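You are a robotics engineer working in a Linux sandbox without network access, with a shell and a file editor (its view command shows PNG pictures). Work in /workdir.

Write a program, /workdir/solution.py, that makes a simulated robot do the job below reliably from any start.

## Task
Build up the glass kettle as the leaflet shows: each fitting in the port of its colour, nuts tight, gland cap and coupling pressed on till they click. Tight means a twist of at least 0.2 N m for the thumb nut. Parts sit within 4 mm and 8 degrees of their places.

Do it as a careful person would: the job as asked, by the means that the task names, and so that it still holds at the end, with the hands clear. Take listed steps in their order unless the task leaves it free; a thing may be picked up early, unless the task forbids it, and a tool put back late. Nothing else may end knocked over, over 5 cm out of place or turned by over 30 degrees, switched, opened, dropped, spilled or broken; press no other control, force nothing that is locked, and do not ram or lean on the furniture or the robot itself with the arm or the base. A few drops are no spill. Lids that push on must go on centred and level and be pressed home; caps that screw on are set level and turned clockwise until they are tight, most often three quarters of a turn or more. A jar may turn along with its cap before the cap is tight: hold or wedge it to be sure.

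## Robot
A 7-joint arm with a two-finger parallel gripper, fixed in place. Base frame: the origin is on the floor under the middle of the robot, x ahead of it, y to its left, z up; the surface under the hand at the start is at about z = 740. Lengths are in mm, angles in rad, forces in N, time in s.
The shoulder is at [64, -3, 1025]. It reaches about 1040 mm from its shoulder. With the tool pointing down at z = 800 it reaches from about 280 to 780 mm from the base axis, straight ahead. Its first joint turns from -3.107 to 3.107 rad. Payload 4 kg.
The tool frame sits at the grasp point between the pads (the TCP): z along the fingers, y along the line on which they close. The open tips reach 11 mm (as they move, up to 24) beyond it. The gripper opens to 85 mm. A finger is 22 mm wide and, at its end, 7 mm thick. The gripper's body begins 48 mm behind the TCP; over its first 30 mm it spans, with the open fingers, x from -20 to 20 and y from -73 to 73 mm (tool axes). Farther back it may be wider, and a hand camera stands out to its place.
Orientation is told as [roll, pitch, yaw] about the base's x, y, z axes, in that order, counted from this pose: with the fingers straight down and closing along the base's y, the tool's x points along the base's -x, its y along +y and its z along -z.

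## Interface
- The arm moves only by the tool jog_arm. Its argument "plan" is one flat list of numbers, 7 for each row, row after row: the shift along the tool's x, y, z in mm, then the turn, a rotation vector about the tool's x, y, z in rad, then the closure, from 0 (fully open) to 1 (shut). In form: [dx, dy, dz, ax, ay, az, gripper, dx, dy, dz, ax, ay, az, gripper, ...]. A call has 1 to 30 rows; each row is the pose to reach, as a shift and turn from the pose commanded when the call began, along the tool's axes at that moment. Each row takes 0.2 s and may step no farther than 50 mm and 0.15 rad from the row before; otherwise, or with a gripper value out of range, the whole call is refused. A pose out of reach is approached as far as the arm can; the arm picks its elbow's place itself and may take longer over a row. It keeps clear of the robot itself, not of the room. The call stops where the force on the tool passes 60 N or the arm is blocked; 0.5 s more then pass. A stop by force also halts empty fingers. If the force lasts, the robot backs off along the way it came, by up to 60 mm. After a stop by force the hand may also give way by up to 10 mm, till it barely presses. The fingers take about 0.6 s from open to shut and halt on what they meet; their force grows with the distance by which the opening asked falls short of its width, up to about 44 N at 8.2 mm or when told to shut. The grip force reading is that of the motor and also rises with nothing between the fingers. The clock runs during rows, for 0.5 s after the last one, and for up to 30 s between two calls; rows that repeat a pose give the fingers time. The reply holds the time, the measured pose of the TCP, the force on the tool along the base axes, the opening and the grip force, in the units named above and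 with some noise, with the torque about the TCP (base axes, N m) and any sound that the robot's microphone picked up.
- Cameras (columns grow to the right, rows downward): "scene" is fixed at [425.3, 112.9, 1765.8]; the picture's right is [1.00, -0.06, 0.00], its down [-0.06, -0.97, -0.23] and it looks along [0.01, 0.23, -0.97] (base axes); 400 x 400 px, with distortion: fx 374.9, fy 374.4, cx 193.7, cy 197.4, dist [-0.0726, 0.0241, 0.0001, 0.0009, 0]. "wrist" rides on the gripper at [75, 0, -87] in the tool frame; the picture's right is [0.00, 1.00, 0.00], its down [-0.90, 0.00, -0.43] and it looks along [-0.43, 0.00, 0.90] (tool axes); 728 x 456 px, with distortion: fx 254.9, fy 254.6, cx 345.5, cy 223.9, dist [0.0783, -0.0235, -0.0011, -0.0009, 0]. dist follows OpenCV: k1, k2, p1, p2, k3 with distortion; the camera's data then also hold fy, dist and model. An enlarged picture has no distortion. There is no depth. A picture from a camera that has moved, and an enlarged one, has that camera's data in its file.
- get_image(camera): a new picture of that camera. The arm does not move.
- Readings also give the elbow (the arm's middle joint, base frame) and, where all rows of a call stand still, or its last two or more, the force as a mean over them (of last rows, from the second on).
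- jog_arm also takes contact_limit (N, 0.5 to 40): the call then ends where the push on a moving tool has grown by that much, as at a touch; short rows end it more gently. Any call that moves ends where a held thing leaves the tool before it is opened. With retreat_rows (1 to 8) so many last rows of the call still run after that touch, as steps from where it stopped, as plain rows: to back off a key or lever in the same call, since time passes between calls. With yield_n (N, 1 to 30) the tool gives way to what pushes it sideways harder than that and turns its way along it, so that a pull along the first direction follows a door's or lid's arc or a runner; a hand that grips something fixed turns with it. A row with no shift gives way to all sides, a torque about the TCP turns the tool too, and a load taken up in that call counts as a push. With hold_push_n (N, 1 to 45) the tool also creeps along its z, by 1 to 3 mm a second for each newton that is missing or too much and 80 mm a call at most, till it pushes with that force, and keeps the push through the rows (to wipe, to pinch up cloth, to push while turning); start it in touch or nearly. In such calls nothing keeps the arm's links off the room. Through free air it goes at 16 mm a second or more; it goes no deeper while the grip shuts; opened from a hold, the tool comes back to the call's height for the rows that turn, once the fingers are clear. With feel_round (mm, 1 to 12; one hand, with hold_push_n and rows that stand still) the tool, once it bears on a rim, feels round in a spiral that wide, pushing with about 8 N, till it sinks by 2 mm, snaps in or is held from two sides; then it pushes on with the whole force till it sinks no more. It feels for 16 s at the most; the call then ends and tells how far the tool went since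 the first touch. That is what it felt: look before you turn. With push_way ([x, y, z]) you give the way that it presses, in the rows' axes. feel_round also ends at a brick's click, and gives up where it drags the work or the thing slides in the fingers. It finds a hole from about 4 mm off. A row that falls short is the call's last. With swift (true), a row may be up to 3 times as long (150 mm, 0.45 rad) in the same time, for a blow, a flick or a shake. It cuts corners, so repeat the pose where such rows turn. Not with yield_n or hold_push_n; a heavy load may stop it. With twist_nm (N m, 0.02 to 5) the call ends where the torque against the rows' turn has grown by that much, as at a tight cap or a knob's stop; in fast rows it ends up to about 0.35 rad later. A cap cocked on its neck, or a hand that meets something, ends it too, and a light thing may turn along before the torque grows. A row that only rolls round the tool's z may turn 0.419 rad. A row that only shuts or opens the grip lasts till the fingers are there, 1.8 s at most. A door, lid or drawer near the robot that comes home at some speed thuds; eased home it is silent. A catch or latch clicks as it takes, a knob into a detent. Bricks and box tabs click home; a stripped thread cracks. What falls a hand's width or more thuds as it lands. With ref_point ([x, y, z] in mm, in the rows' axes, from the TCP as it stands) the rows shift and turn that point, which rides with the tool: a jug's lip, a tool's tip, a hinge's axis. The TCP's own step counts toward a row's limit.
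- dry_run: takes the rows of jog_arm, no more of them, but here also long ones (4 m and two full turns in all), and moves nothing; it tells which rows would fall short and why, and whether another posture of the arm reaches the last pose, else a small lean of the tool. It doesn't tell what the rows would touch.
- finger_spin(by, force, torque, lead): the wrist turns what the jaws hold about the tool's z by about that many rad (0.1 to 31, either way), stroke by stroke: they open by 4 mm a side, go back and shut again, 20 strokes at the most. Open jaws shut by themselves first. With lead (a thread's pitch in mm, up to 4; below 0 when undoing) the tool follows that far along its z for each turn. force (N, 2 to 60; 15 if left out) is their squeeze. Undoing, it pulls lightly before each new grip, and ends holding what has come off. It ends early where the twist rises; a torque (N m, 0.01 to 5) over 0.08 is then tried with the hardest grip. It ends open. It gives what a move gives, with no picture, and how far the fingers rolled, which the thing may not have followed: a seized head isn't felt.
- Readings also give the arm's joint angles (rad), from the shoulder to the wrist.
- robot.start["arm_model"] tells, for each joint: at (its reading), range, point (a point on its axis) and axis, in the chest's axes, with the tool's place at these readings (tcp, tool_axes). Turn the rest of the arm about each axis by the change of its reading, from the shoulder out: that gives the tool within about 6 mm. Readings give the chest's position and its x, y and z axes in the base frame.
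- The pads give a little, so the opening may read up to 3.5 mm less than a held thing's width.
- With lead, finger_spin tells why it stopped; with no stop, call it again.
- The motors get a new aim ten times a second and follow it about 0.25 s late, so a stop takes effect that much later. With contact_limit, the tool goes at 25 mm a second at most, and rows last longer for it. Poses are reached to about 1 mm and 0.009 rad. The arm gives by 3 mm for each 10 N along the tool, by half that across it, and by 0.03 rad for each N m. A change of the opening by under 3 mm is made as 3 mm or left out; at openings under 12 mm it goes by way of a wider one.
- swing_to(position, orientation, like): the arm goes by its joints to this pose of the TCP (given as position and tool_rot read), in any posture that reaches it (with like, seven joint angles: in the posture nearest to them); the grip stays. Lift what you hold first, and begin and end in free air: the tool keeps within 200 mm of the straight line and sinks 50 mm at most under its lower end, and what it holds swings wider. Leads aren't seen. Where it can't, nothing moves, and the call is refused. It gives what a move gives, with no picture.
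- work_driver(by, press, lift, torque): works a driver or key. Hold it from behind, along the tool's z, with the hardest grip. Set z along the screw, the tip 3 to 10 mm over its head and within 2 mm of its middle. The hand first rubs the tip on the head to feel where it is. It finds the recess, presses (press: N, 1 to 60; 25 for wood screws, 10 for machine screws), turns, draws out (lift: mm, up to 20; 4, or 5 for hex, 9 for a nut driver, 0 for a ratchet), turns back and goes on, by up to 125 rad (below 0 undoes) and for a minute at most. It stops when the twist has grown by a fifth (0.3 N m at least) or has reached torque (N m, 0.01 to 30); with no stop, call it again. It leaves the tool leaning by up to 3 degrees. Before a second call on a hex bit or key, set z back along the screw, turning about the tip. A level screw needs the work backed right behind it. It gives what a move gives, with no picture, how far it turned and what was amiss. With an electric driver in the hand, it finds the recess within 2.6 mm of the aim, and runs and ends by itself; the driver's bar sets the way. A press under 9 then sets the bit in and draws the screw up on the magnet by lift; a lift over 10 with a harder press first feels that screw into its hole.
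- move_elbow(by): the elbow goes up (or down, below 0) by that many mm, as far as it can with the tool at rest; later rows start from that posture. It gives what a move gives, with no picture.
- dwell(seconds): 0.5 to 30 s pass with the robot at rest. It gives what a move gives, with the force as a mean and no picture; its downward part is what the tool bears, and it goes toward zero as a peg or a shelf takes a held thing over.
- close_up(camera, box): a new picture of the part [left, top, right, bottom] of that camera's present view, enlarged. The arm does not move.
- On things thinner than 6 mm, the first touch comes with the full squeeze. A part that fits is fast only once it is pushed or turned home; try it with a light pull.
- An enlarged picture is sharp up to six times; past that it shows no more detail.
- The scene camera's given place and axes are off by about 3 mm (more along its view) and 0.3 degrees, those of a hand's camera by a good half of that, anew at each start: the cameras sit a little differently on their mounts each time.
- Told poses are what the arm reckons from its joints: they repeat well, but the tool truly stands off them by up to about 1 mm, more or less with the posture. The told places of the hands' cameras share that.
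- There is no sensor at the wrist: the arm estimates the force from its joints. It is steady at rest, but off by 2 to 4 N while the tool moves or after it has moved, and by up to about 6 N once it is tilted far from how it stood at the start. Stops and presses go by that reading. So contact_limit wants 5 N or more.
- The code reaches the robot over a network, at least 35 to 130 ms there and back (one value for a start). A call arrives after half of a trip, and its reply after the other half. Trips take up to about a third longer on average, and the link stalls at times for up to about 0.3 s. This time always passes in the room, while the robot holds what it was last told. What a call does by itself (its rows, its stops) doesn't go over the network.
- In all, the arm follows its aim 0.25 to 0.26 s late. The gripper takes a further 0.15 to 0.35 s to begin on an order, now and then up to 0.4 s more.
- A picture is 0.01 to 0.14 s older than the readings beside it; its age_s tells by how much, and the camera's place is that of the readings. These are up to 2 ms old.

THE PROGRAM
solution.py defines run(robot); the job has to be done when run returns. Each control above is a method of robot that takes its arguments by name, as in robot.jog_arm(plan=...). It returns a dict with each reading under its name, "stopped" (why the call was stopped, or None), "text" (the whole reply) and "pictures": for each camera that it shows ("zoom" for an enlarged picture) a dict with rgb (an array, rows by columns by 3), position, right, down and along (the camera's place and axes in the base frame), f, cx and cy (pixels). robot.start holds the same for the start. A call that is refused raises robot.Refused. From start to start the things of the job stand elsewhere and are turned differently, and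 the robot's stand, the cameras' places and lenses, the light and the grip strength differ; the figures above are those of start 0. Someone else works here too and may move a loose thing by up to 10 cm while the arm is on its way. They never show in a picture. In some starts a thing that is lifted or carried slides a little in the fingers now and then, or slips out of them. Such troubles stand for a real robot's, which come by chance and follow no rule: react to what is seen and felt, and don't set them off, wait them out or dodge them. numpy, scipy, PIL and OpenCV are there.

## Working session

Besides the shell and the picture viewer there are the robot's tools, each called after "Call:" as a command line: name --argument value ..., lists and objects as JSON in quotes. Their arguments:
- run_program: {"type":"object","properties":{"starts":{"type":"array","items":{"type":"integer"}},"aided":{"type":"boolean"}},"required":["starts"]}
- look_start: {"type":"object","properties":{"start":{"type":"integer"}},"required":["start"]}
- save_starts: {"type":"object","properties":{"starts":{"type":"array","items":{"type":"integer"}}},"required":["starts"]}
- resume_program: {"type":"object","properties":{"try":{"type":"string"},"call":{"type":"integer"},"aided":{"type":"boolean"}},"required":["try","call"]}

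Start 0 reads:
clock: 0.0
position: [313.7, 347.0, 1063.6]
tool_rot: [0.0, 0.0, 0.0]
contact_force: [0.0, 0.0, 0.0]
ft_torque: [0.0, 0.0, 0.0]
width: 85.2
grasp_force: 0.0
joint angles: [0.935, 0.29, -0.002, 1.456, 0.0, 1.395, 2.204]
elbow: [136.0, 94.0, 1427.9]
chest position: [0.1, 0.1, 1025.0]
chest axes: [[1.0, 0.0, 0.0], [0.0, 1.0, 0.0], [0.0, 0.0, 1.0]]
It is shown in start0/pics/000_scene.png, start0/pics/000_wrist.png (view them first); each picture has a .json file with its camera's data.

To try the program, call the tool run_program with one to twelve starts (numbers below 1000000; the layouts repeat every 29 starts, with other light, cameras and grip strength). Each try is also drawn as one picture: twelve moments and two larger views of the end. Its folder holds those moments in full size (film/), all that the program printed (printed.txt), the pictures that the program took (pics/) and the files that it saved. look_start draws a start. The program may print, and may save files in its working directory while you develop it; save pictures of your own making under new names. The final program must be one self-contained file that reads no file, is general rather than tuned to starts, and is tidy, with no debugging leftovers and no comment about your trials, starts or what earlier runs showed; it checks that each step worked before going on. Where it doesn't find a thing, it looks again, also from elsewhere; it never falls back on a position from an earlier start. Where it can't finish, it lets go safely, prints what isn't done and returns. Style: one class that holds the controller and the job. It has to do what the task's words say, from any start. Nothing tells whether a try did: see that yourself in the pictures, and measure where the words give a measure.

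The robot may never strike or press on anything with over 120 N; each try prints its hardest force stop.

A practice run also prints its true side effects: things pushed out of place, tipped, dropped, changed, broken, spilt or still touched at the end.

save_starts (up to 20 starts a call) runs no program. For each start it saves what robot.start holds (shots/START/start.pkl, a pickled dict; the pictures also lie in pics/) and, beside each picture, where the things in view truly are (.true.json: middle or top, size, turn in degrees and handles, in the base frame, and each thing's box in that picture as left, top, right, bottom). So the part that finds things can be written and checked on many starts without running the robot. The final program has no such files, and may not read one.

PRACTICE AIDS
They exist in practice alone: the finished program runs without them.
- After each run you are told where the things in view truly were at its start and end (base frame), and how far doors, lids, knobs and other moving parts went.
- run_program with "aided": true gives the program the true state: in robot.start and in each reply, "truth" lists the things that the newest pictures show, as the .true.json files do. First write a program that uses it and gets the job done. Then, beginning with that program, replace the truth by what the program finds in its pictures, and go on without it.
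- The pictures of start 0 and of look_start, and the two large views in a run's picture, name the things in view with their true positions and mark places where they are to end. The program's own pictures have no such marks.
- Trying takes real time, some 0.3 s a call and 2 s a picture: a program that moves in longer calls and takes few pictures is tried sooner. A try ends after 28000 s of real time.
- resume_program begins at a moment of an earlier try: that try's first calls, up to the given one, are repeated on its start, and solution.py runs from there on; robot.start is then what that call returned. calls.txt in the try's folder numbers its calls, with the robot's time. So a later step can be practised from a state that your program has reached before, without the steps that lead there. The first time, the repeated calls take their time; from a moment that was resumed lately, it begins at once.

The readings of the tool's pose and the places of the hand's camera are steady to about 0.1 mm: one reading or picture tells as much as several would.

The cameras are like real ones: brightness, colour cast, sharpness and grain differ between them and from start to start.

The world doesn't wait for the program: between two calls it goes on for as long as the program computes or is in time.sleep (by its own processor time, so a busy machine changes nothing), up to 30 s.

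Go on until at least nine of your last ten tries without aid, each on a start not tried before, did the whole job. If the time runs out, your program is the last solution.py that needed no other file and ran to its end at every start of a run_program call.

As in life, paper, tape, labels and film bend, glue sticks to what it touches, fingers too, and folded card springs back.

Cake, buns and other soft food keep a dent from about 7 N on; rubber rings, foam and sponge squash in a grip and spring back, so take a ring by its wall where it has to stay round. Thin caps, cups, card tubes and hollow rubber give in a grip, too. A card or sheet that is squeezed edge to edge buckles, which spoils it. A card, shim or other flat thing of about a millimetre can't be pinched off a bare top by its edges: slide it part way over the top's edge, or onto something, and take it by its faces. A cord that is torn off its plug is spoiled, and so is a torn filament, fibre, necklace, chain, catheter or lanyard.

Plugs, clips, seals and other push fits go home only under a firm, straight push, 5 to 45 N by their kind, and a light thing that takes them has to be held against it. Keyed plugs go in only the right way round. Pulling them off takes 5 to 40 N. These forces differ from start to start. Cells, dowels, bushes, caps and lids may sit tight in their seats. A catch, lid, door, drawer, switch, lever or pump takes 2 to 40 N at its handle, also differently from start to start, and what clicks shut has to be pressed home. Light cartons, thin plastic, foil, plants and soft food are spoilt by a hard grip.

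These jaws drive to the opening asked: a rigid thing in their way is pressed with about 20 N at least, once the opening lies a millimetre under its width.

```bash
cd /workdir; ls -laR . | head -50; cat start0/pics/*.json
```

```text
.:
total 16
drwxr-xr-x  4 agent agent 4096 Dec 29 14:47 .
drwxr-xr-x 22 root  root  4096 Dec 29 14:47 ..
drwxr-xr-x  2 agent agent 4096 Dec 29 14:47 pics
drwxr-xr-x  3 agent agent 4096 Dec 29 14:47 start0

./pics:
total 8
drwxr-xr-x 2 agent agent 4096 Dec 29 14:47 .
drwxr-xr-x 4 agent agent 4096 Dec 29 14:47 ..

./start0:
total 12
drwxr-xr-x 3 agent agent 4096 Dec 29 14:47 .
drwxr-xr-x 4 agent agent 4096 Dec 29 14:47 ..
drwxr-xr-x 2 agent agent 4096 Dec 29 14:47 pics

./start0/pics:
total 832
drwxr-xr-x 2 agent agent   4096 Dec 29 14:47 .
drwxr-xr-x 3 agent agent   4096 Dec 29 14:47 ..
-rw-r--r-- 1 agent agent    271 Jan  1  1970 000_scene.json
-rw-r--r-- 1 agent agent 297851 Jan  1  1970 000_scene.png
-rw-r--r-- 1 agent agent    273 Jan  1  1970 000_wrist.json
-rw-r--r-- 1 agent agent 534418 Jan  1  1970 000_wrist.png
{"position": [425.3, 112.9, 1765.8], "right": [0.998, -0.0638, 0.0], "down": [-0.062, -0.9709, -0.2313], "along": [0.0147, 0.2308, -0.9729], "f": 374.9, "cx": 193.7, "cy": 197.4, "fy": 374.4, "dist": [-0.0726, 0.0241, 0.0001, 0.0009, 0], "model": "radial", "age_s": 0.05}{"position": [238.0, 347.0, 1151.1], "right": [0.0003, 1.0, 0.0003], "down": [0.9023, -0.0004, 0.4312], "along": [0.4312, 0.0002, -0.9023], "f": 254.9, "cx": 345.5, "cy": 223.9, "fy": 254.6, "dist": [0.0783, -0.0235, -0.0011, -0.0009, 0], "model": "radial", "age_s": 0.022}
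```

View /workdir/start0/pics/000_scene.png

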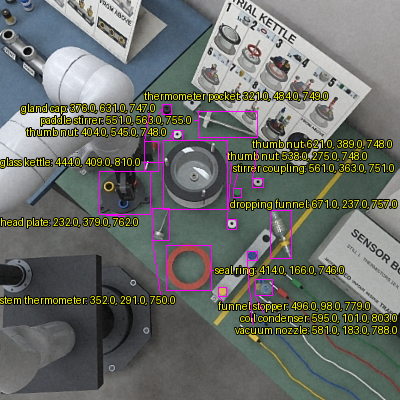

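View /workdir/start0/pics/000_wrist.png

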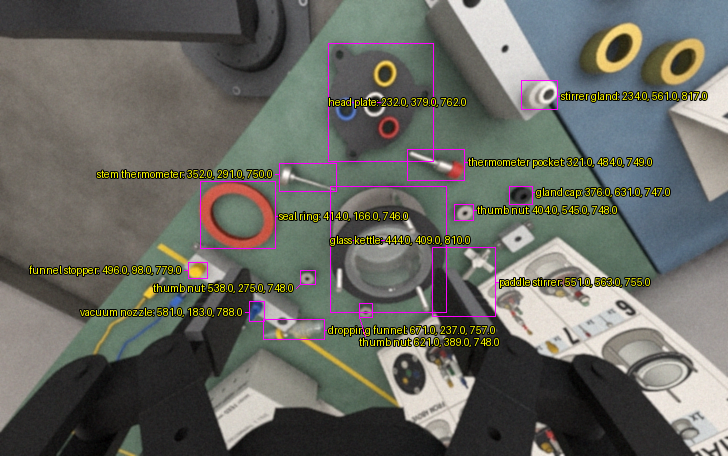

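Call:
save_starts --starts '[0,1,2,3,4,5,6,7,8,9,10,11,12,13,14,15,16,17,18,19]'

```text
shots/0: start.pkl, pics/000_scene.true.json, pics/000_wrist.true.json
shots/1: start.pkl, pics/000_scene.true.json, pics/000_wrist.true.json
shots/2: start.pkl, pics/000_scene.true.json, pics/000_wrist.true.json
shots/3: start.pkl, pics/000_scene.true.json, pics/000_wrist.true.json
shots/4: start.pkl, pics/000_scene.true.json, pics/000_wrist.true.json
shots/5: start.pkl, pics/000_scene.true.json, pics/000_wrist.true.json
shots/6: start.pkl, pics/000_scene.true.json, pics/000_wrist.true.json
shots/7: start.pkl, pics/000_scene.true.json, pics/000_wrist.true.json
shots/8: start.pkl, pics/000_scene.true.json, pics/000_wrist.true.json
shots/9: start.pkl, pics/000_scene.true.json, pics/000_wrist.true.json
shots/10: start.pkl, pics/000_scene.true.json, pics/000_wrist.true.json
shots/11: start.pkl, pics/000_scene.true.json, pics/000_wrist.true.json
shots/12: start.pkl, pics/000_scene.true.json, pics/000_wrist.true.json
shots/13: start.pkl, pics/000_scene.true.json, pics/000_wrist.true.json
shots/14: start.pkl, pics/000_scene.true.json, pics/000_wrist.true.json
shots/15: start.pkl, pics/000_scene.true.json, pics/000_wrist.true.json
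shots/16: start.pkl, pics/000_scene.true.json, pics/000_wrist.true.json
shots/17: start.pkl, pics/000_scene.true.json, pics/000_wrist.true.json
shots/18: start.pkl, pics/000_scene.true.json, pics/000_wrist.true.json
shots/19: start.pkl, pics/000_scene.true.json, pics/000_wrist.true.json
```

```bash
cd /workdir; ls -R shots | head -30; nproc; free -g; python3 -c "import cv2,scipy,numpy,sys;print(cv2.__version__,scipy.__version__,numpy.__version__,sys.version)"; pip list 2>/dev/null
```

```text
shots:
0
1
10
11
12
13
14
15
16
17
18
19
2
3
4
5
6
7
8
9

shots/0:
pics
start.pkl

shots/0/pics:
000_scene.json
000_scene.png
000_scene.true.json
2
               total        used        free      shared  buff/cache   available
Mem:               3           0           3           0           0           3
Swap:              0           0           0
4.12.0 1.16.1 2.3.5 3.13.15 (main, Aug  5 2026, 12:25:43) [GCC 15.3.0]
```

```bash
cd /workdir; python3 -c "
import json,pickle
for c in ['scene','wrist']:
    d=json.load(open(f'shots/0/pics/000_{c}.true.json'))
    if isinstance(d,dict):
        for k,v in d.items():
            if isinstance(v,list):
                for x in v: print(k,x)
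            else: print(k,v)
    else:
        for x in d: print(x)
s=pickle.load(open('shots/0/start.pkl','rb'))
for k,v in s.items():
    if k!='pictures': print(k,':',v)
for k,v in s['pictures'].items():
    print(k,{a:(b if a!='rgb' else b.shape) for a,b in v.items()})
"
```

```text
time_s 0.0
things {'name': 'paddle stirrer', 'centre': [551.0, 563.0, 755.0], 'size': [51.0, 51.0, 180.0], 'yaw': 75.0, 'tilt': 96, 'foot_top_z': [709.0, 800.0], 'box': [198, 111, 257, 137]}
things {'name': 'seal ring', 'centre': [414.0, 166.0, 746.0], 'size': [120.0, 120.0, 12.0], 'yaw': -135.0, 'tilt': 0, 'foot_top_z': [740.0, 752.0], 'box': [166, 245, 211, 290]}
things {'name': 'head plate', 'centre': [232.0, 379.0, 762.0], 'size': [147.0, 144.0, 44.0], 'yaw': 129.0, 'tilt': 0, 'foot_top_z': [740.0, 784.0], 'box': [99, 171, 150, 214]}
things {'name': 'stirrer gland', 'centre': [234.0, 561.0, 817.0], 'size': [26.0, 26.0, 46.0], 'yaw': -45.0, 'tilt': 0, 'foot_top_z': [794.0, 840.0]}
things {'name': 'thermometer pocket', 'centre': [321.0, 484.0, 749.0], 'size': [24.0, 24.0, 84.0], 'yaw': 158.0, 'tilt': 84, 'foot_top_z': [730.0, 768.0], 'box': [144, 141, 158, 171]}
things {'name': 'stem thermometer', 'centre': [352.0, 291.0, 750.0], 'size': [34.0, 34.0, 90.0], 'yaw': -25.0, 'tilt': 79, 'foot_top_z': [720.0, 780.0], 'box': [152, 208, 169, 240]}
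things {'name': 'dropping funnel', 'centre': [671.0, 237.0, 757.0], 'size': [34.0, 34.0, 129.0], 'yaw': -165.0, 'tilt': 87, 'foot_top_z': [737.0, 777.0], 'box': [270, 210, 291, 258]}
things {'name': 'funnel stopper', 'centre': [496.0, 98.0, 779.0], 'size': [22.0, 22.0, 30.0], 'yaw': -45.0, 'tilt': 0, 'foot_top_z': [764.0, 794.0], 'box': [218, 287, 226, 296]}
things {'name': 'coil condenser', 'centre': [595.0, 101.0, 803.0], 'size': [32.0, 39.0, 126.0], 'yaw': -172.0, 'tilt': 0, 'foot_top_z': [740.0, 866.0], 'box': [255, 279, 272, 295]}
things {'name': 'vacuum nozzle', 'centre': [581.0, 183.0, 788.0], 'size': [22.0, 22.0, 49.0], 'yaw': -45.0, 'tilt': 0, 'foot_top_z': [764.0, 813.0], 'box': [247, 251, 257, 260]}
things {'name': 'gland cap', 'centre': [376.0, 631.0, 747.0], 'size': [26.0, 26.0, 14.0], 'yaw': -59.0, 'tilt': 0, 'foot_top_z': [740.0, 754.0], 'box': [162, 104, 171, 114]}
things {'name': 'stirrer coupling', 'centre': [561.0, 363.0, 751.0], 'size': [22.0, 22.0, 22.0], 'yaw': -20.0, 'tilt': 0, 'foot_top_z': [740.0, 762.0], 'box': [233, 188, 241, 197]}
things {'name': 'thumb nut', 'centre': [538.0, 275.0, 748.0], 'size': [26.0, 26.0, 17.0], 'yaw': 6.0, 'tilt': 0, 'foot_top_z': [740.0, 757.0], 'box': [227, 219, 236, 229]}
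things {'name': 'thumb nut', 'centre': [621.0, 389.0, 748.0], 'size': [26.0, 26.0, 17.0], 'yaw': -8.0, 'tilt': 0, 'foot_top_z': [740.0, 757.0], 'box': [252, 178, 263, 187]}
things {'name': 'thumb nut', 'centre': [404.0, 545.0, 748.0], 'size': [26.0, 26.0, 17.0], 'yaw': 23.0, 'tilt': 0, 'foot_top_z': [740.0, 757.0], 'box': [173, 130, 182, 140]}
things {'name': 'glass kettle', 'centre': [444.0, 409.0, 810.0], 'size': [166.0, 166.0, 140.0], 'yaw': -45.0, 'tilt': 0, 'foot_top_z': [740.0, 880.0], 'box': [163, 140, 227, 209]}
time_s 0.0
things {'name': 'paddle stirrer', 'centre': [551.0, 563.0, 755.0], 'size': [51.0, 51.0, 180.0], 'yaw': 75.0, 'tilt': 96, 'foot_top_z': [709.0, 800.0], 'box': [432, 247, 495, 316]}
things {'name': 'seal ring', 'centre': [414.0, 166.0, 746.0], 'size': [120.0, 120.0, 12.0], 'yaw': -135.0, 'tilt': 0, 'foot_top_z': [740.0, 752.0], 'box': [200, 181, 275, 248]}
things {'name': 'head plate', 'centre': [232.0, 379.0, 762.0], 'size': [147.0, 144.0, 44.0], 'yaw': 129.0, 'tilt': 0, 'foot_top_z': [740.0, 784.0], 'box': [328, 43, 433, 161]}
things {'name': 'stirrer gland', 'centre': [234.0, 561.0, 817.0], 'size': [26.0, 26.0, 46.0], 'yaw': -45.0, 'tilt': 0, 'foot_top_z': [794.0, 840.0], 'box': [521, 80, 557, 109]}
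things {'name': 'thermometer pocket', 'centre': [321.0, 484.0, 749.0], 'size': [24.0, 24.0, 84.0], 'yaw': 158.0, 'tilt': 84, 'foot_top_z': [730.0, 768.0], 'box': [407, 149, 464, 180]}
things {'name': 'stem thermometer', 'centre': [352.0, 291.0, 750.0], 'size': [34.0, 34.0, 90.0], 'yaw': -25.0, 'tilt': 79, 'foot_top_z': [720.0, 780.0], 'box': [279, 163, 336, 191]}
things {'name': 'dropping funnel', 'centre': [671.0, 237.0, 757.0], 'size': [34.0, 34.0, 129.0], 'yaw': -165.0, 'tilt': 87, 'foot_top_z': [737.0, 777.0], 'box': [263, 319, 324, 339]}
things {'name': 'funnel stopper', 'centre': [496.0, 98.0, 779.0], 'size': [22.0, 22.0, 30.0], 'yaw': -45.0, 'tilt': 0, 'foot_top_z': [764.0, 794.0], 'box': [188, 262, 207, 278]}
things {'name': 'coil condenser', 'centre': [595.0, 101.0, 803.0], 'size': [32.0, 39.0, 126.0], 'yaw': -172.0, 'tilt': 0, 'foot_top_z': [740.0, 866.0]}
things {'name': 'vacuum nozzle', 'centre': [581.0, 183.0, 788.0], 'size': [22.0, 22.0, 49.0], 'yaw': -45.0, 'tilt': 0, 'foot_top_z': [764.0, 813.0], 'box': [249, 301, 264, 321]}
things {'name': 'gland cap', 'centre': [376.0, 631.0, 747.0], 'size': [26.0, 26.0, 14.0], 'yaw': -59.0, 'tilt': 0, 'foot_top_z': [740.0, 754.0], 'box': [509, 186, 532, 204]}
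things {'name': 'stirrer coupling', 'centre': [561.0, 363.0, 751.0], 'size': [22.0, 22.0, 22.0], 'yaw': -20.0, 'tilt': 0, 'foot_top_z': [740.0, 762.0]}
things {'name': 'thumb nut', 'centre': [538.0, 275.0, 748.0], 'size': [26.0, 26.0, 17.0], 'yaw': 6.0, 'tilt': 0, 'foot_top_z': [740.0, 757.0], 'box': [300, 270, 315, 284]}
things {'name': 'thumb nut', 'centre': [621.0, 389.0, 748.0], 'size': [26.0, 26.0, 17.0], 'yaw': -8.0, 'tilt': 0, 'foot_top_z': [740.0, 757.0], 'box': [359, 303, 372, 317]}
things {'name': 'thumb nut', 'centre': [404.0, 545.0, 748.0], 'size': [26.0, 26.0, 17.0], 'yaw': 23.0, 'tilt': 0, 'foot_top_z': [740.0, 757.0], 'box': [454, 204, 473, 220]}
things {'name': 'glass kettle', 'centre': [444.0, 409.0, 810.0], 'size': [166.0, 166.0, 140.0], 'yaw': -45.0, 'tilt': 0, 'foot_top_z': [740.0, 880.0], 'box': [330, 186, 446, 312]}
stopped : None
text : clock: 0.0
position: [313.7, 347.0, 1063.6]
tool_rot: [0.0, 0.0, 0.0]
contact_force: [0.0, 0.0, 0.0]
ft_torque: [0.0, 0.0, 0.0]
width: 85.2
grasp_force: 0.0
joint angles: [0.935, 0.29, -0.002, 1.456, 0.0, 1.395, 2.204]
elbow: [136.0, 94.0, 1427.9]
chest position: [0.1, 0.1, 1025.0]
chest axes: [[1.0, 0.0, 0.0], [0.0, 1.0, 0.0], [0.0, 0.0, 1.0]]
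clock : 0.0
position : [313.7, 347.0, 1063.6]
tool_rot : [0.0, 0.0, 0.0]
contact_force : [0.0, 0.0, 0.0]
ft_torque : [0.0, 0.0, 0.0]
width : 85.2
grasp_force : 0.0
joint angles : [0.935, 0.29, -0.002, 1.456, 0.0, 1.395, 2.204]
elbow : [136.0, 94.0, 1427.9]
chest position : [0.1, 0.1, 1025.0]
chest axes : [[1.0, 0.0, 0.0], [0.0, 1.0, 0.0], [0.0, 0.0, 1.0]]
arm_model : {'at': [0.93497, 0.28972, -0.00244, 1.45648, 0.0007, 1.39504, 2.20418], 'range': [[-3.05433, 3.05433], [-2.19911, 2.19911], [-3.05433, 3.05433], [0.03491, 2.53073], [-3.05433, 3.05433], [-2.04204, 2.04204], [-3.05433, 3.05433]], 'point': [[60.0, 0.0, -128.4], [64.3, -3.2, 0.0], [105.1, 41.4, 201.6], [135.7, 93.5, 403.2], [252.0, 262.7, 366.9], [313.6, 346.9, 348.4], [313.5, 347.1, 181.0]], 'axis': [[0.0, 0.0, 1.0], [-0.8046, 0.5938, 0.0], [-0.1696, -0.2298, -0.9583], [-0.806, 0.5919, 0.0007], [-0.5827, -0.7938, 0.1744], [-0.8061, 0.5918, 0.0], [-0.0002, -0.0003, 1.0]], 'slides': [False, False, False, False, False, False, False], 'tcp': [313.5, 347.1, 38.9], 'tool_axes': [[-1.0, -0.0001, -0.0002], [-0.0001, 1.0, 0.0003], [0.0002, 0.0003, -1.0]]}
scene {'position': array([ 425.3,  112.9, 1765.8]), 'right': array([ 0.998 , -0.0638,  0.    ]), 'down': array([-0.062 , -0.9709, -0.2313]), 'along': array([ 0.0147,  0.2308, -0.9729]), 'f': 374.9, 'cx': 193.7, 'cy': 197.4, 'fy': 374.4, 'dist': array([-0.0726,  0.0241,  0.0001,  0.0009,  0.    ]), 'model': 'radial', 'age_s': 0.05, 'rgb': (400, 400, 3)}
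wrist {'position': array([ 238. ,  347. , 1151.1]), 'right': array([3.e-04, 1.e+00, 3.e-04]), 'down': array([ 9.023e-01, -4.000e-04,  4.312e-01]), 'along': array([ 4.312e-01,  2.000e-04, -9.023e-01]), 'f': 254.9, 'cx': 345.5, 'cy': 223.9, 'fy': 254.6, 'dist': array([ 0.0783, -0.0235, -0.0011, -0.0009,  0.    ]), 'model': 'radial', 'age_s': 0.022, 'rgb': (456, 728, 3)}
```

Call:
save_starts --starts '[20,21,22,23,24,25,26,27,28]'

```text
shots/20: start.pkl, pics/000_scene.true.json, pics/000_wrist.true.json
shots/21: start.pkl, pics/000_scene.true.json, pics/000_wrist.true.json
shots/22: start.pkl, pics/000_scene.true.json, pics/000_wrist.true.json
shots/23: start.pkl, pics/000_scene.true.json, pics/000_wrist.true.json
shots/24: start.pkl, pics/000_scene.true.json, pics/000_wrist.true.json
shots/25: start.pkl, pics/000_scene.true.json, pics/000_wrist.true.json
shots/26: start.pkl, pics/000_scene.true.json, pics/000_wrist.true.json
shots/27: start.pkl, pics/000_scene.true.json, pics/000_wrist.true.json
shots/28: start.pkl, pics/000_scene.true.json, pics/000_wrist.true.json
```

```bash
cd /workdir; cat > solution.py <<'E'
def run(robot):
    for box in ([180,0,380,200],[190,0,290,100],[250,20,350,120],[290,60,390,160],[230,80,330,180],[90,130,240,280],[200,170,320,310],[140,90,270,160],[50,0,170,120]):
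        r=robot.close_up(camera="scene",box=box)
        print(r.keys(), {k:(v if k!='rgb' else v.shape) for k,v in r['pictures']['zoom'].items()})
    print(r['text'])
E
python3 - <<'E'
from PIL import Image
ims=[Image.open(f'/workdir/shots/{i}/pics/000_scene.png') for i in range(29)]
for p in range(3):
    W=Image.new('RGB',(1600,1200))
    for k,im in enumerate(ims[p*12:p*12+12]):
        W.paste(im,((k%4)*400,(k//4)*400))
    W.save(f'/workdir/pics/scenes{p}.png')
E
```

```text
(no output)
```

Call:
run_program --starts '[0]'

```text
start 0: the program ran to its end; ended at 1 s after 9 calls; force stops 0; side effects: none; picture: runs/003_start0/film.png
truly, at the start (base frame, mm): paddle stirrer middle [551.0, 563.0, 755.0], turned 75.0 degrees; seal ring middle [414.0, 166.0, 746.0], turned -135.0 degrees; head plate middle [232.0, 379.0, 762.0], turned 129.0 degrees; stirrer gland middle [234.0, 561.0, 817.0], turned -45.0 degrees; thermometer pocket middle [321.0, 484.0, 749.0], turned 158.0 degrees; stem thermometer middle [352.0, 291.0, 750.0], turned -25.0 degrees; dropping funnel middle [671.0, 237.0, 757.0], turned -165.0 degrees; funnel stopper middle [496.0, 98.0, 779.0], turned -45.0 degrees; coil condenser middle [595.0, 101.0, 803.0], turned -172.0 degrees; vacuum nozzle middle [581.0, 183.0, 788.0], turned -45.0 degrees; gland cap middle [376.0, 631.0, 747.0], turned -59.0 degrees; stirrer coupling middle [561.0, 363.0, 751.0], turned -20.0 degrees; thumb nut middle [538.0, 275.0, 748.0], turned 6.0 degrees; thumb nut middle [621.0, 389.0, 748.0], turned -8.0 degrees; thumb nut middle [404.0, 545.0, 748.0], turned 23.0 degrees; glass kettle middle [444.0, 409.0, 810.0], turned -45.0 degrees
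truly, at the end (base frame, mm): paddle stirrer middle [551.0, 563.0, 755.0], turned 75.0 degrees; seal ring middle [414.0, 166.0, 746.0], turned -135.0 degrees; head plate middle [232.0, 379.0, 762.0], turned 129.0 degrees; stirrer gland middle [234.0, 561.0, 817.0], turned -45.0 degrees; thermometer pocket middle [321.0, 484.0, 749.0], turned 158.0 degrees; stem thermometer middle [352.0, 291.0, 750.0], turned -25.0 degrees; dropping funnel middle [671.0, 237.0, 757.0], turned -165.0 degrees; funnel stopper middle [496.0, 98.0, 779.0], turned -45.0 degrees; coil condenser middle [595.0, 101.0, 803.0], turned -172.0 degrees; vacuum nozzle middle [581.0, 183.0, 788.0], turned -45.0 degrees; gland cap middle [376.0, 631.0, 747.0], turned -59.0 degrees; stirrer coupling middle [561.0, 363.0, 751.0], turned -20.0 degrees; thumb nut middle [538.0, 275.0, 748.0], turned 6.0 degrees; thumb nut middle [621.0, 389.0, 748.0], turned -8.0 degrees; thumb nut middle [404.0, 545.0, 748.0], turned 23.0 degrees; glass kettle middle [444.0, 409.0, 810.0], turned -45.0 degrees
0, 400, 3)}
dict_keys(['stopped', 'text', '3.83 times; it has an f, cx and cy of its own', 'pictures']) {'position': array([ 425.3,  112.9, 1765.8]), 'right': array([ 0.998 , -0.0638,  0.    ]), 'down': array([-0.062 , -0.9709, -0.2313]), 'along': array([ 0.0147,  0.2308, -0.9729]), 'f': 1435.9, 'cx': -215.2, 'cy': 698.0, 'age_s': 0.08, 'rgb': (400, 400, 3)}
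dict_keys(['stopped', 'text', '3.82 times; it has an f, cx and cy of its own', 'pictures']) {'position': array([ 425.3,  112.9, 1765.8]), 'right': array([ 0.998 , -0.0638,  0.    ]), 'down': array([-0.062 , -0.9709, -0.2313]), 'along': array([ 0.0147,  0.2308, -0.9729]), 'f': 1433.5, 'cx': -369.9, 'cy': 541.9, 'age_s': 0.093, 'rgb': (400, 400, 3)}
dict_keys(['stopped', 'text', '3.92 times; it has an f, cx and cy of its own', 'pictures']) {'position': array([ 425.3,  112.9, 1765.8]), 'right': array([ 0.998 , -0.0638,  0.    ]), 'down': array([-0.062 , -0.9709, -0.2313]), 'along': array([ 0.0147,  0.2308, -0.9729]), 'f': 1470.0, 'cx': -142.4, 'cy': 468.1, 'age_s': 0.039, 'rgb': (400, 400, 3)}
dict_keys(['stopped', 'text', '2.64 times; it has an f, cx and cy of its own', 'pictures']) {'position': array([ 425.3,  112.9, 1765.8]), 'right': array([ 0.998 , -0.0638,  0.    ]), 'down': array([-0.062 , -0.9709, -0.2313]), 'along': array([ 0.0147,  0.2308, -0.9729]), 'f': 989.5, 'cx': 276.7, 'cy': 179.6, 'age_s': 0.053, 'rgb': (400, 400, 3)}
dict_keys(['stopped', 'text', '2.82 times; it has an f, cx and cy of its own', 'pictures']) {'position': array([ 425.3,  112.9, 1765.8]), 'right': array([ 0.998 , -0.0638,  0.    ]), 'down': array([-0.062 , -0.9709, -0.2313]), 'along': array([ 0.0147,  0.2308, -0.9729]), 'f': 1056.5, 'cx': 10.8, 'cy': 77.7, 'age_s': 0.066, 'rgb': (400, 400, 3)}
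dict_keys(['stopped', 'text', '3.05 times; it has an f, cx and cy of its own', 'pictures']) {'position': array([ 425.3,  112.9, 1765.8]), 'right': array([ 0.998 , -0.0638,  0.    ]), 'down': array([-0.062 , -0.9709, -0.2313]), 'along': array([ 0.0147,  0.2308, -0.9729]), 'f': 1144.5, 'cx': 165.1, 'cy': 422.6, 'age_s': 0.089, 'rgb': (400, 400, 3)}
dict_keys(['stopped', 'text', '3.18 times; it has an f, cx and cy of its own', 'pictures']) {'position': array([ 425.3,  112.9, 1765.8]), 'right': array([ 0.998 , -0.0638,  0.    ]), 'down': array([-0.062 , -0.9709, -0.2313]), 'along': array([ 0.0147,  0.2308, -0.9729]), 'f': 1192.6, 'cx': 473.3, 'cy': 647.3, 'age_s': 0.092, 'rgb': (400, 400, 3)}
3.18 times; it has an f, cx and cy of its own
```

View /workdir/pics/scenes0.png

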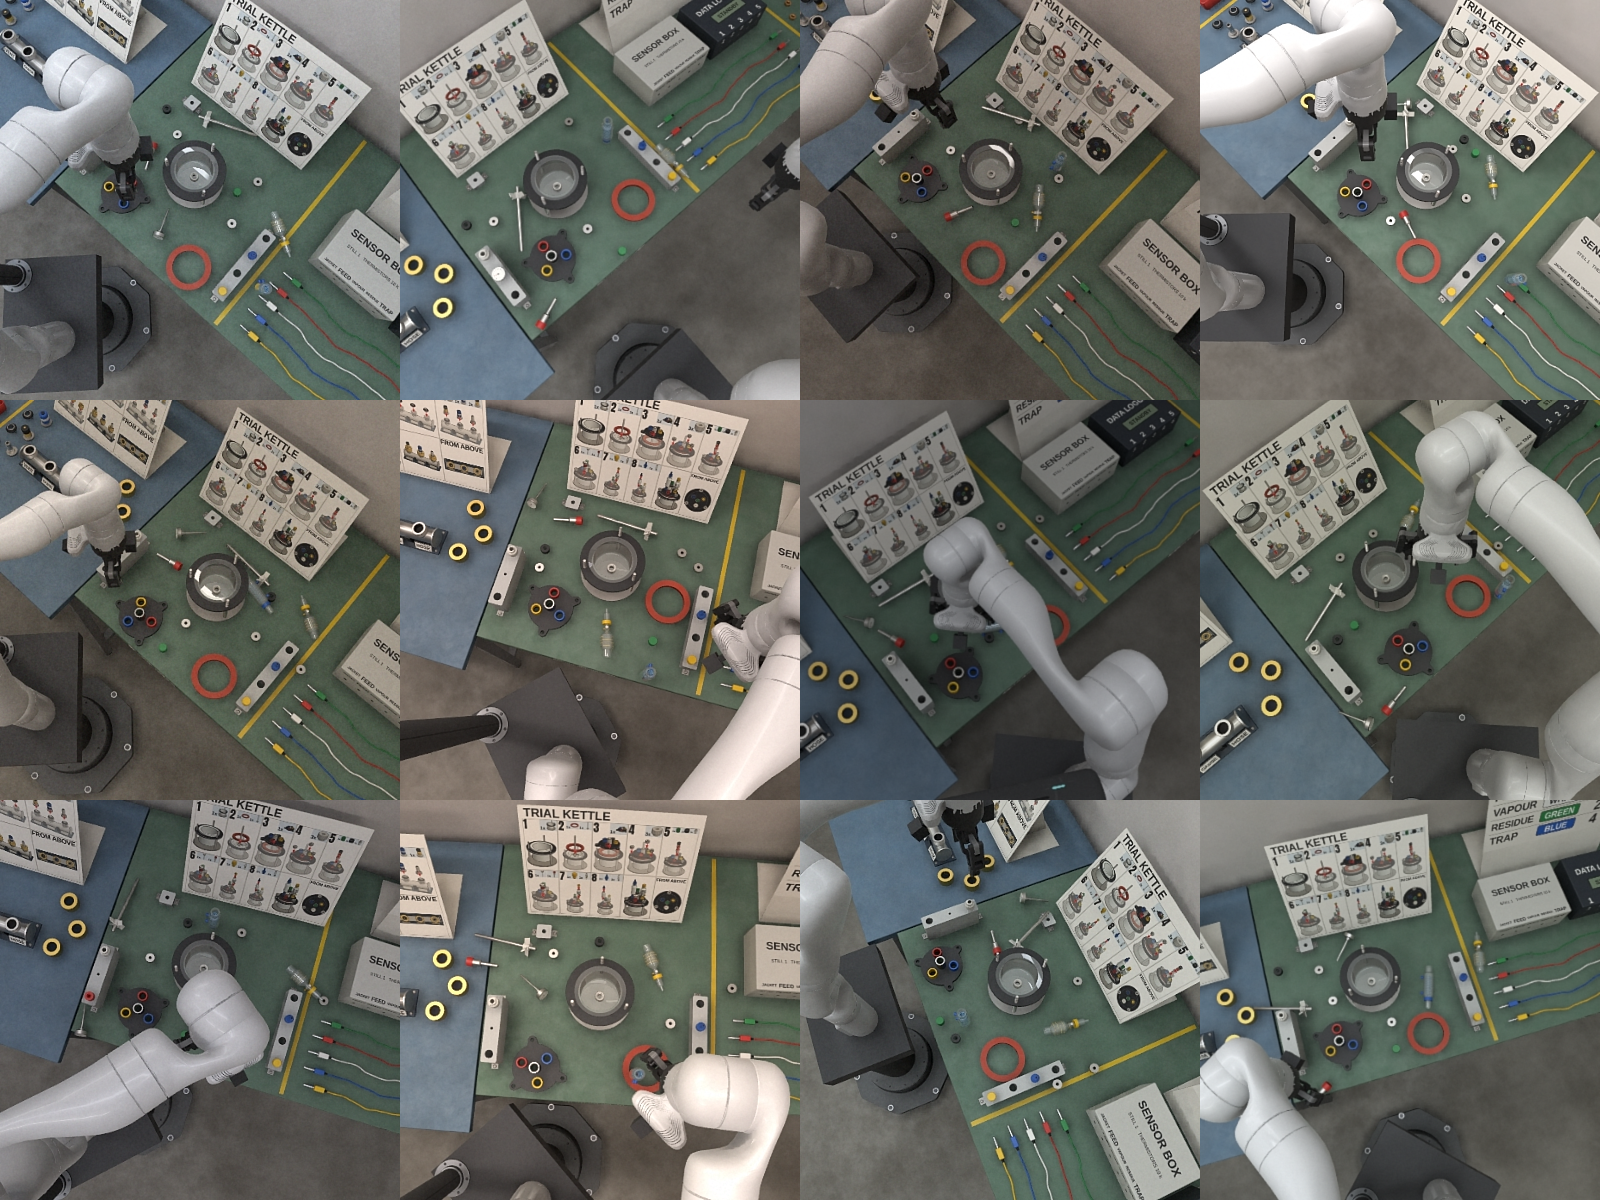

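```bash
cd /workdir; ls -R runs/003_start0; cat runs/003_start0/calls.txt; cat > mont.py <<'E'
import sys
from PIL import Image
def mont(files,out,cols=3,scale=1.0):
    ims=[Image.open(f).convert('RGB') for f in files]
    if scale!=1: ims=[i.resize((int(i.width*scale),int(i.height*scale)),Image.LANCZOS) for i in ims]
    w=max(i.width for i in ims);h=max(i.height for i in ims)
    rows=(len(ims)+cols-1)//cols
    W=Image.new('RGB',(w*cols,h*rows))
    for k,im in enumerate(ims): W.paste(im,((k%cols)*w,(k//cols)*h))
    W.save(out)
if __name__=='__main__':
    mont(sys.argv[4:],sys.argv[1],int(sys.argv[2]),float(sys.argv[3]))
E
python3 mont.py pics/m.png 3 1.3 runs/003_start0/pics/*zoom*.png
```

```text
runs/003_start0:
calls.txt
film
film.png
pics
printed.txt
solution.py

runs/003_start0/film:
00_0s.png
01_0s.png
02_0s.png
03_0s.png
04_0s.png
05_0s.png
06_1s.png
07_1s.png
08_1s.png
09_1s.png
10_1s.png
11_1s.png

runs/003_start0/pics:
000_scene.json
000_scene.png
000_wrist.json
000_wrist.png
001_zoom.json
001_zoom.png
002_zoom.json
002_zoom.png
003_zoom.json
003_zoom.png
004_zoom.json
004_zoom.png
005_zoom.json
005_zoom.png
006_zoom.json
006_zoom.png
007_zoom.json
007_zoom.png
008_zoom.json
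008_zoom.png
009_zoom.json
009_zoom.png
1 0.1 s close_up
2 0.1 s close_up
3 0.2 s close_up
4 0.3 s close_up
5 0.4 s close_up
6 0.5 s close_up
7 0.6 s close_up
8 0.6 s close_up
9 0.7 s close_up
```

View /workdir/pics/m.png

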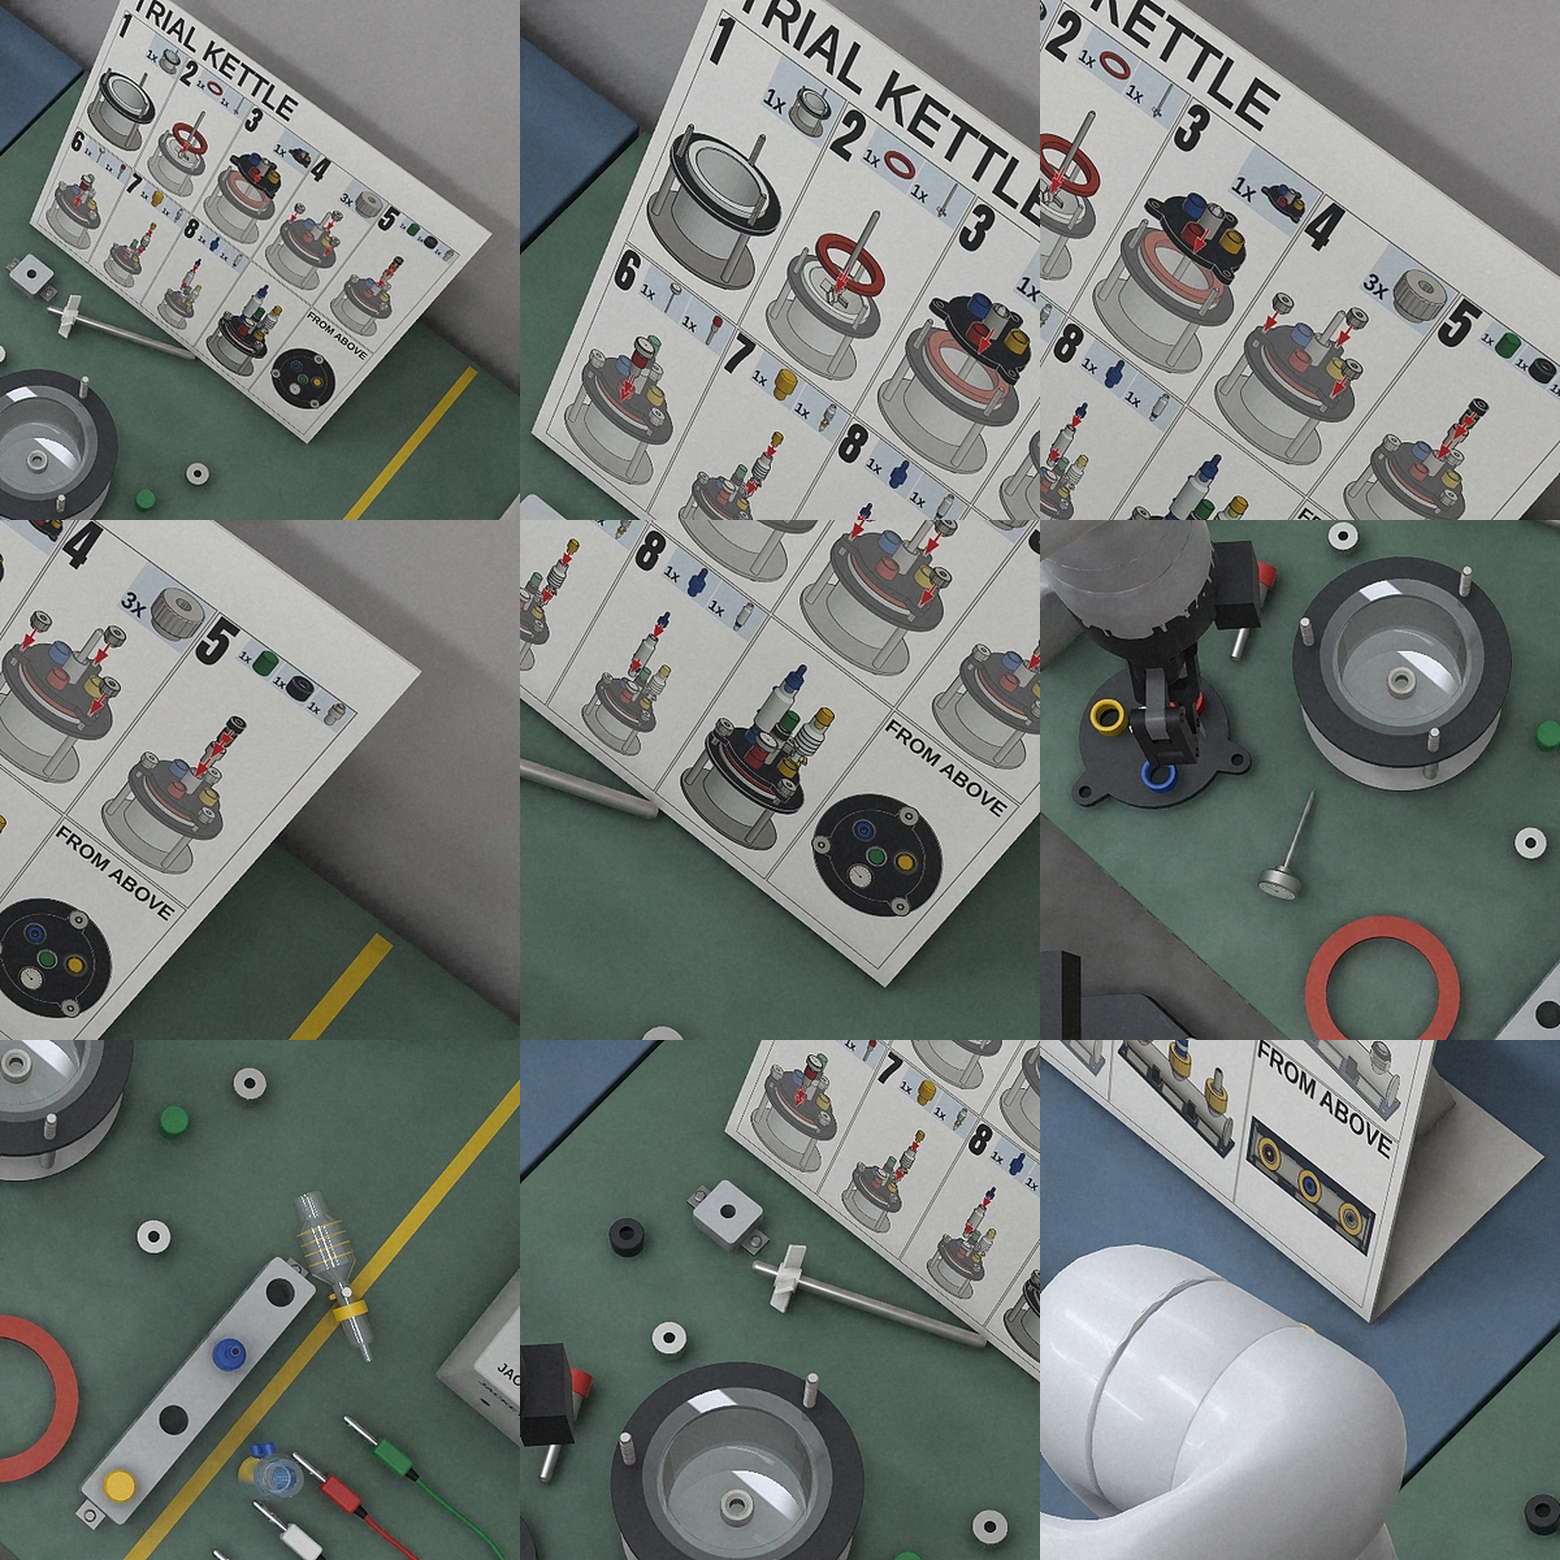

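View /workdir/runs/003_start0/film.png

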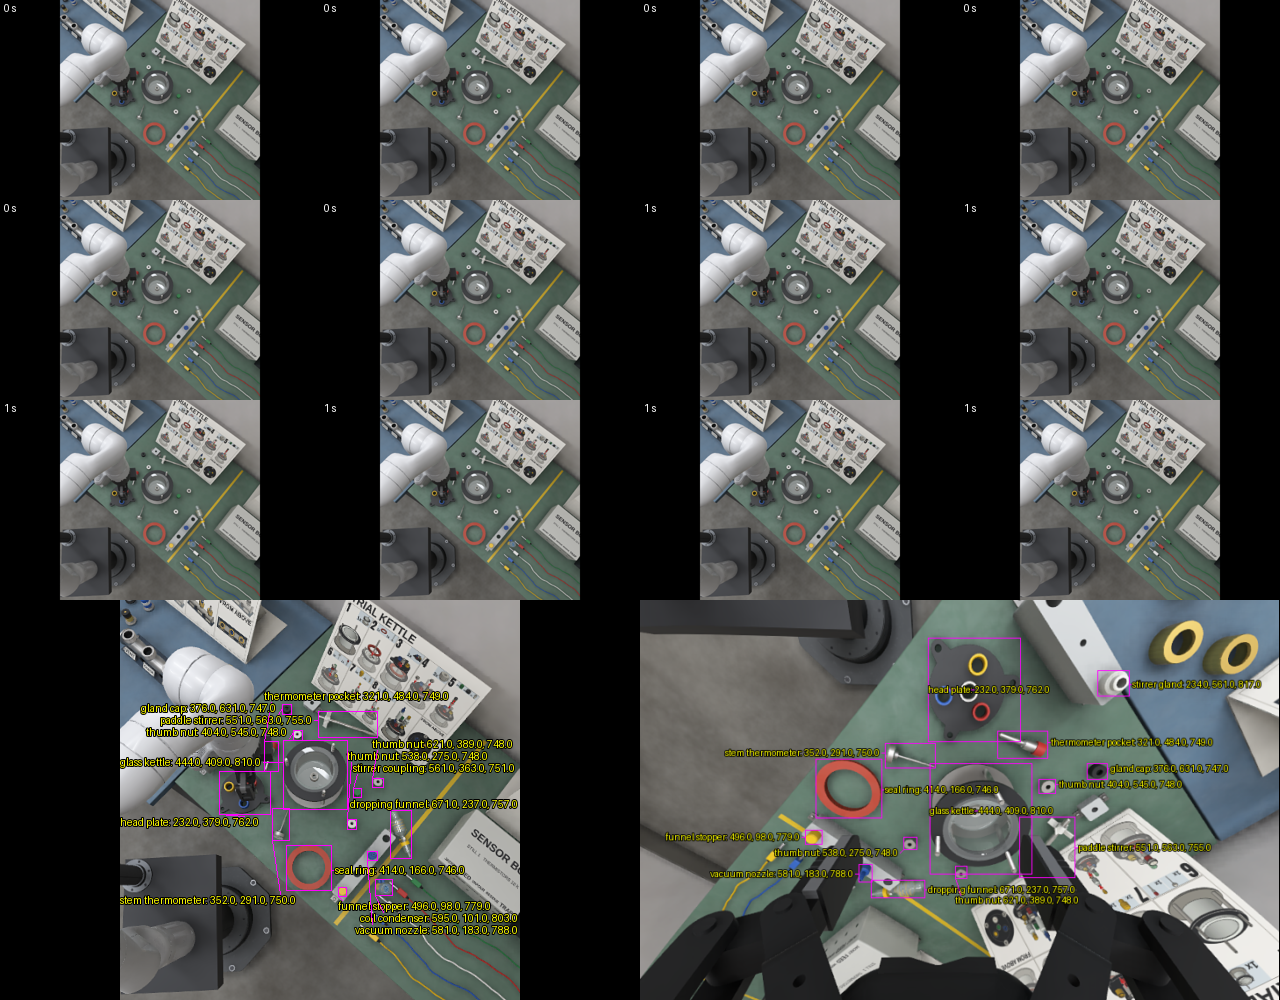

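```bash
cd /workdir; cat > truth.py <<'E'
import json,pickle,numpy as np
def truth(s):
    out={}
    for c in ['scene','wrist']:
        d=json.load(open(f'/workdir/shots/{s}/pics/000_{c}.true.json'))
        for t in d['things']:
            key=(t['name'],tuple(t['centre']))
            out[key]=t
    return list(out.values())
E
python3 - <<'E'
from truth import *
import collections
by=collections.defaultdict(list)
for s in range(29):
    T=truth(s); st=pickle.load(open(f'shots/{s}/start.pkl','rb'))
    k=[t for t in T if t['name']=='glass kettle'][0]
    print(s,len(T),'kettle',k['centre'],k['yaw'],'tcp',st['position'],st['tool_rot'],'cam',st['pictures']['scene']['position'],st['chest position'], st['chest axes'][0], st['joint angles'])
    a=np.radians(k['yaw']);R=np.array([[np.cos(a),np.sin(a)],[-np.sin(a),np.cos(a)]])
    for t in T:
        p=R@(np.array(t['centre'][:2])-k['centre'][:2])
        by[t['name']].append((s,int(p[0]),int(p[1]),int(t['centre'][2]-k['foot_top_z'][0]),int((t['yaw']-k['yaw']+180)%360-180),t['tilt']))
for n,v in by.items():
    print(n,len(v)); print('  ',' '.join(str(x).replace(' ','') for x in v))
E
```

```text
0 16 kettle [444.0, 409.0, 810.0] -45.0 tcp [313.7, 347.0, 1063.6] [0.0, 0.0, 0.0] cam [ 425.3  112.9 1765.8] [0.1, 0.1, 1025.0] [1.0, 0.0, 0.0] [0.935, 0.29, -0.002, 1.456, 0.0, 1.395, 2.204]Traceback (most recent call last):
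  File "<stdin>", line 6, in <module>
IndexError: list index out of range
```

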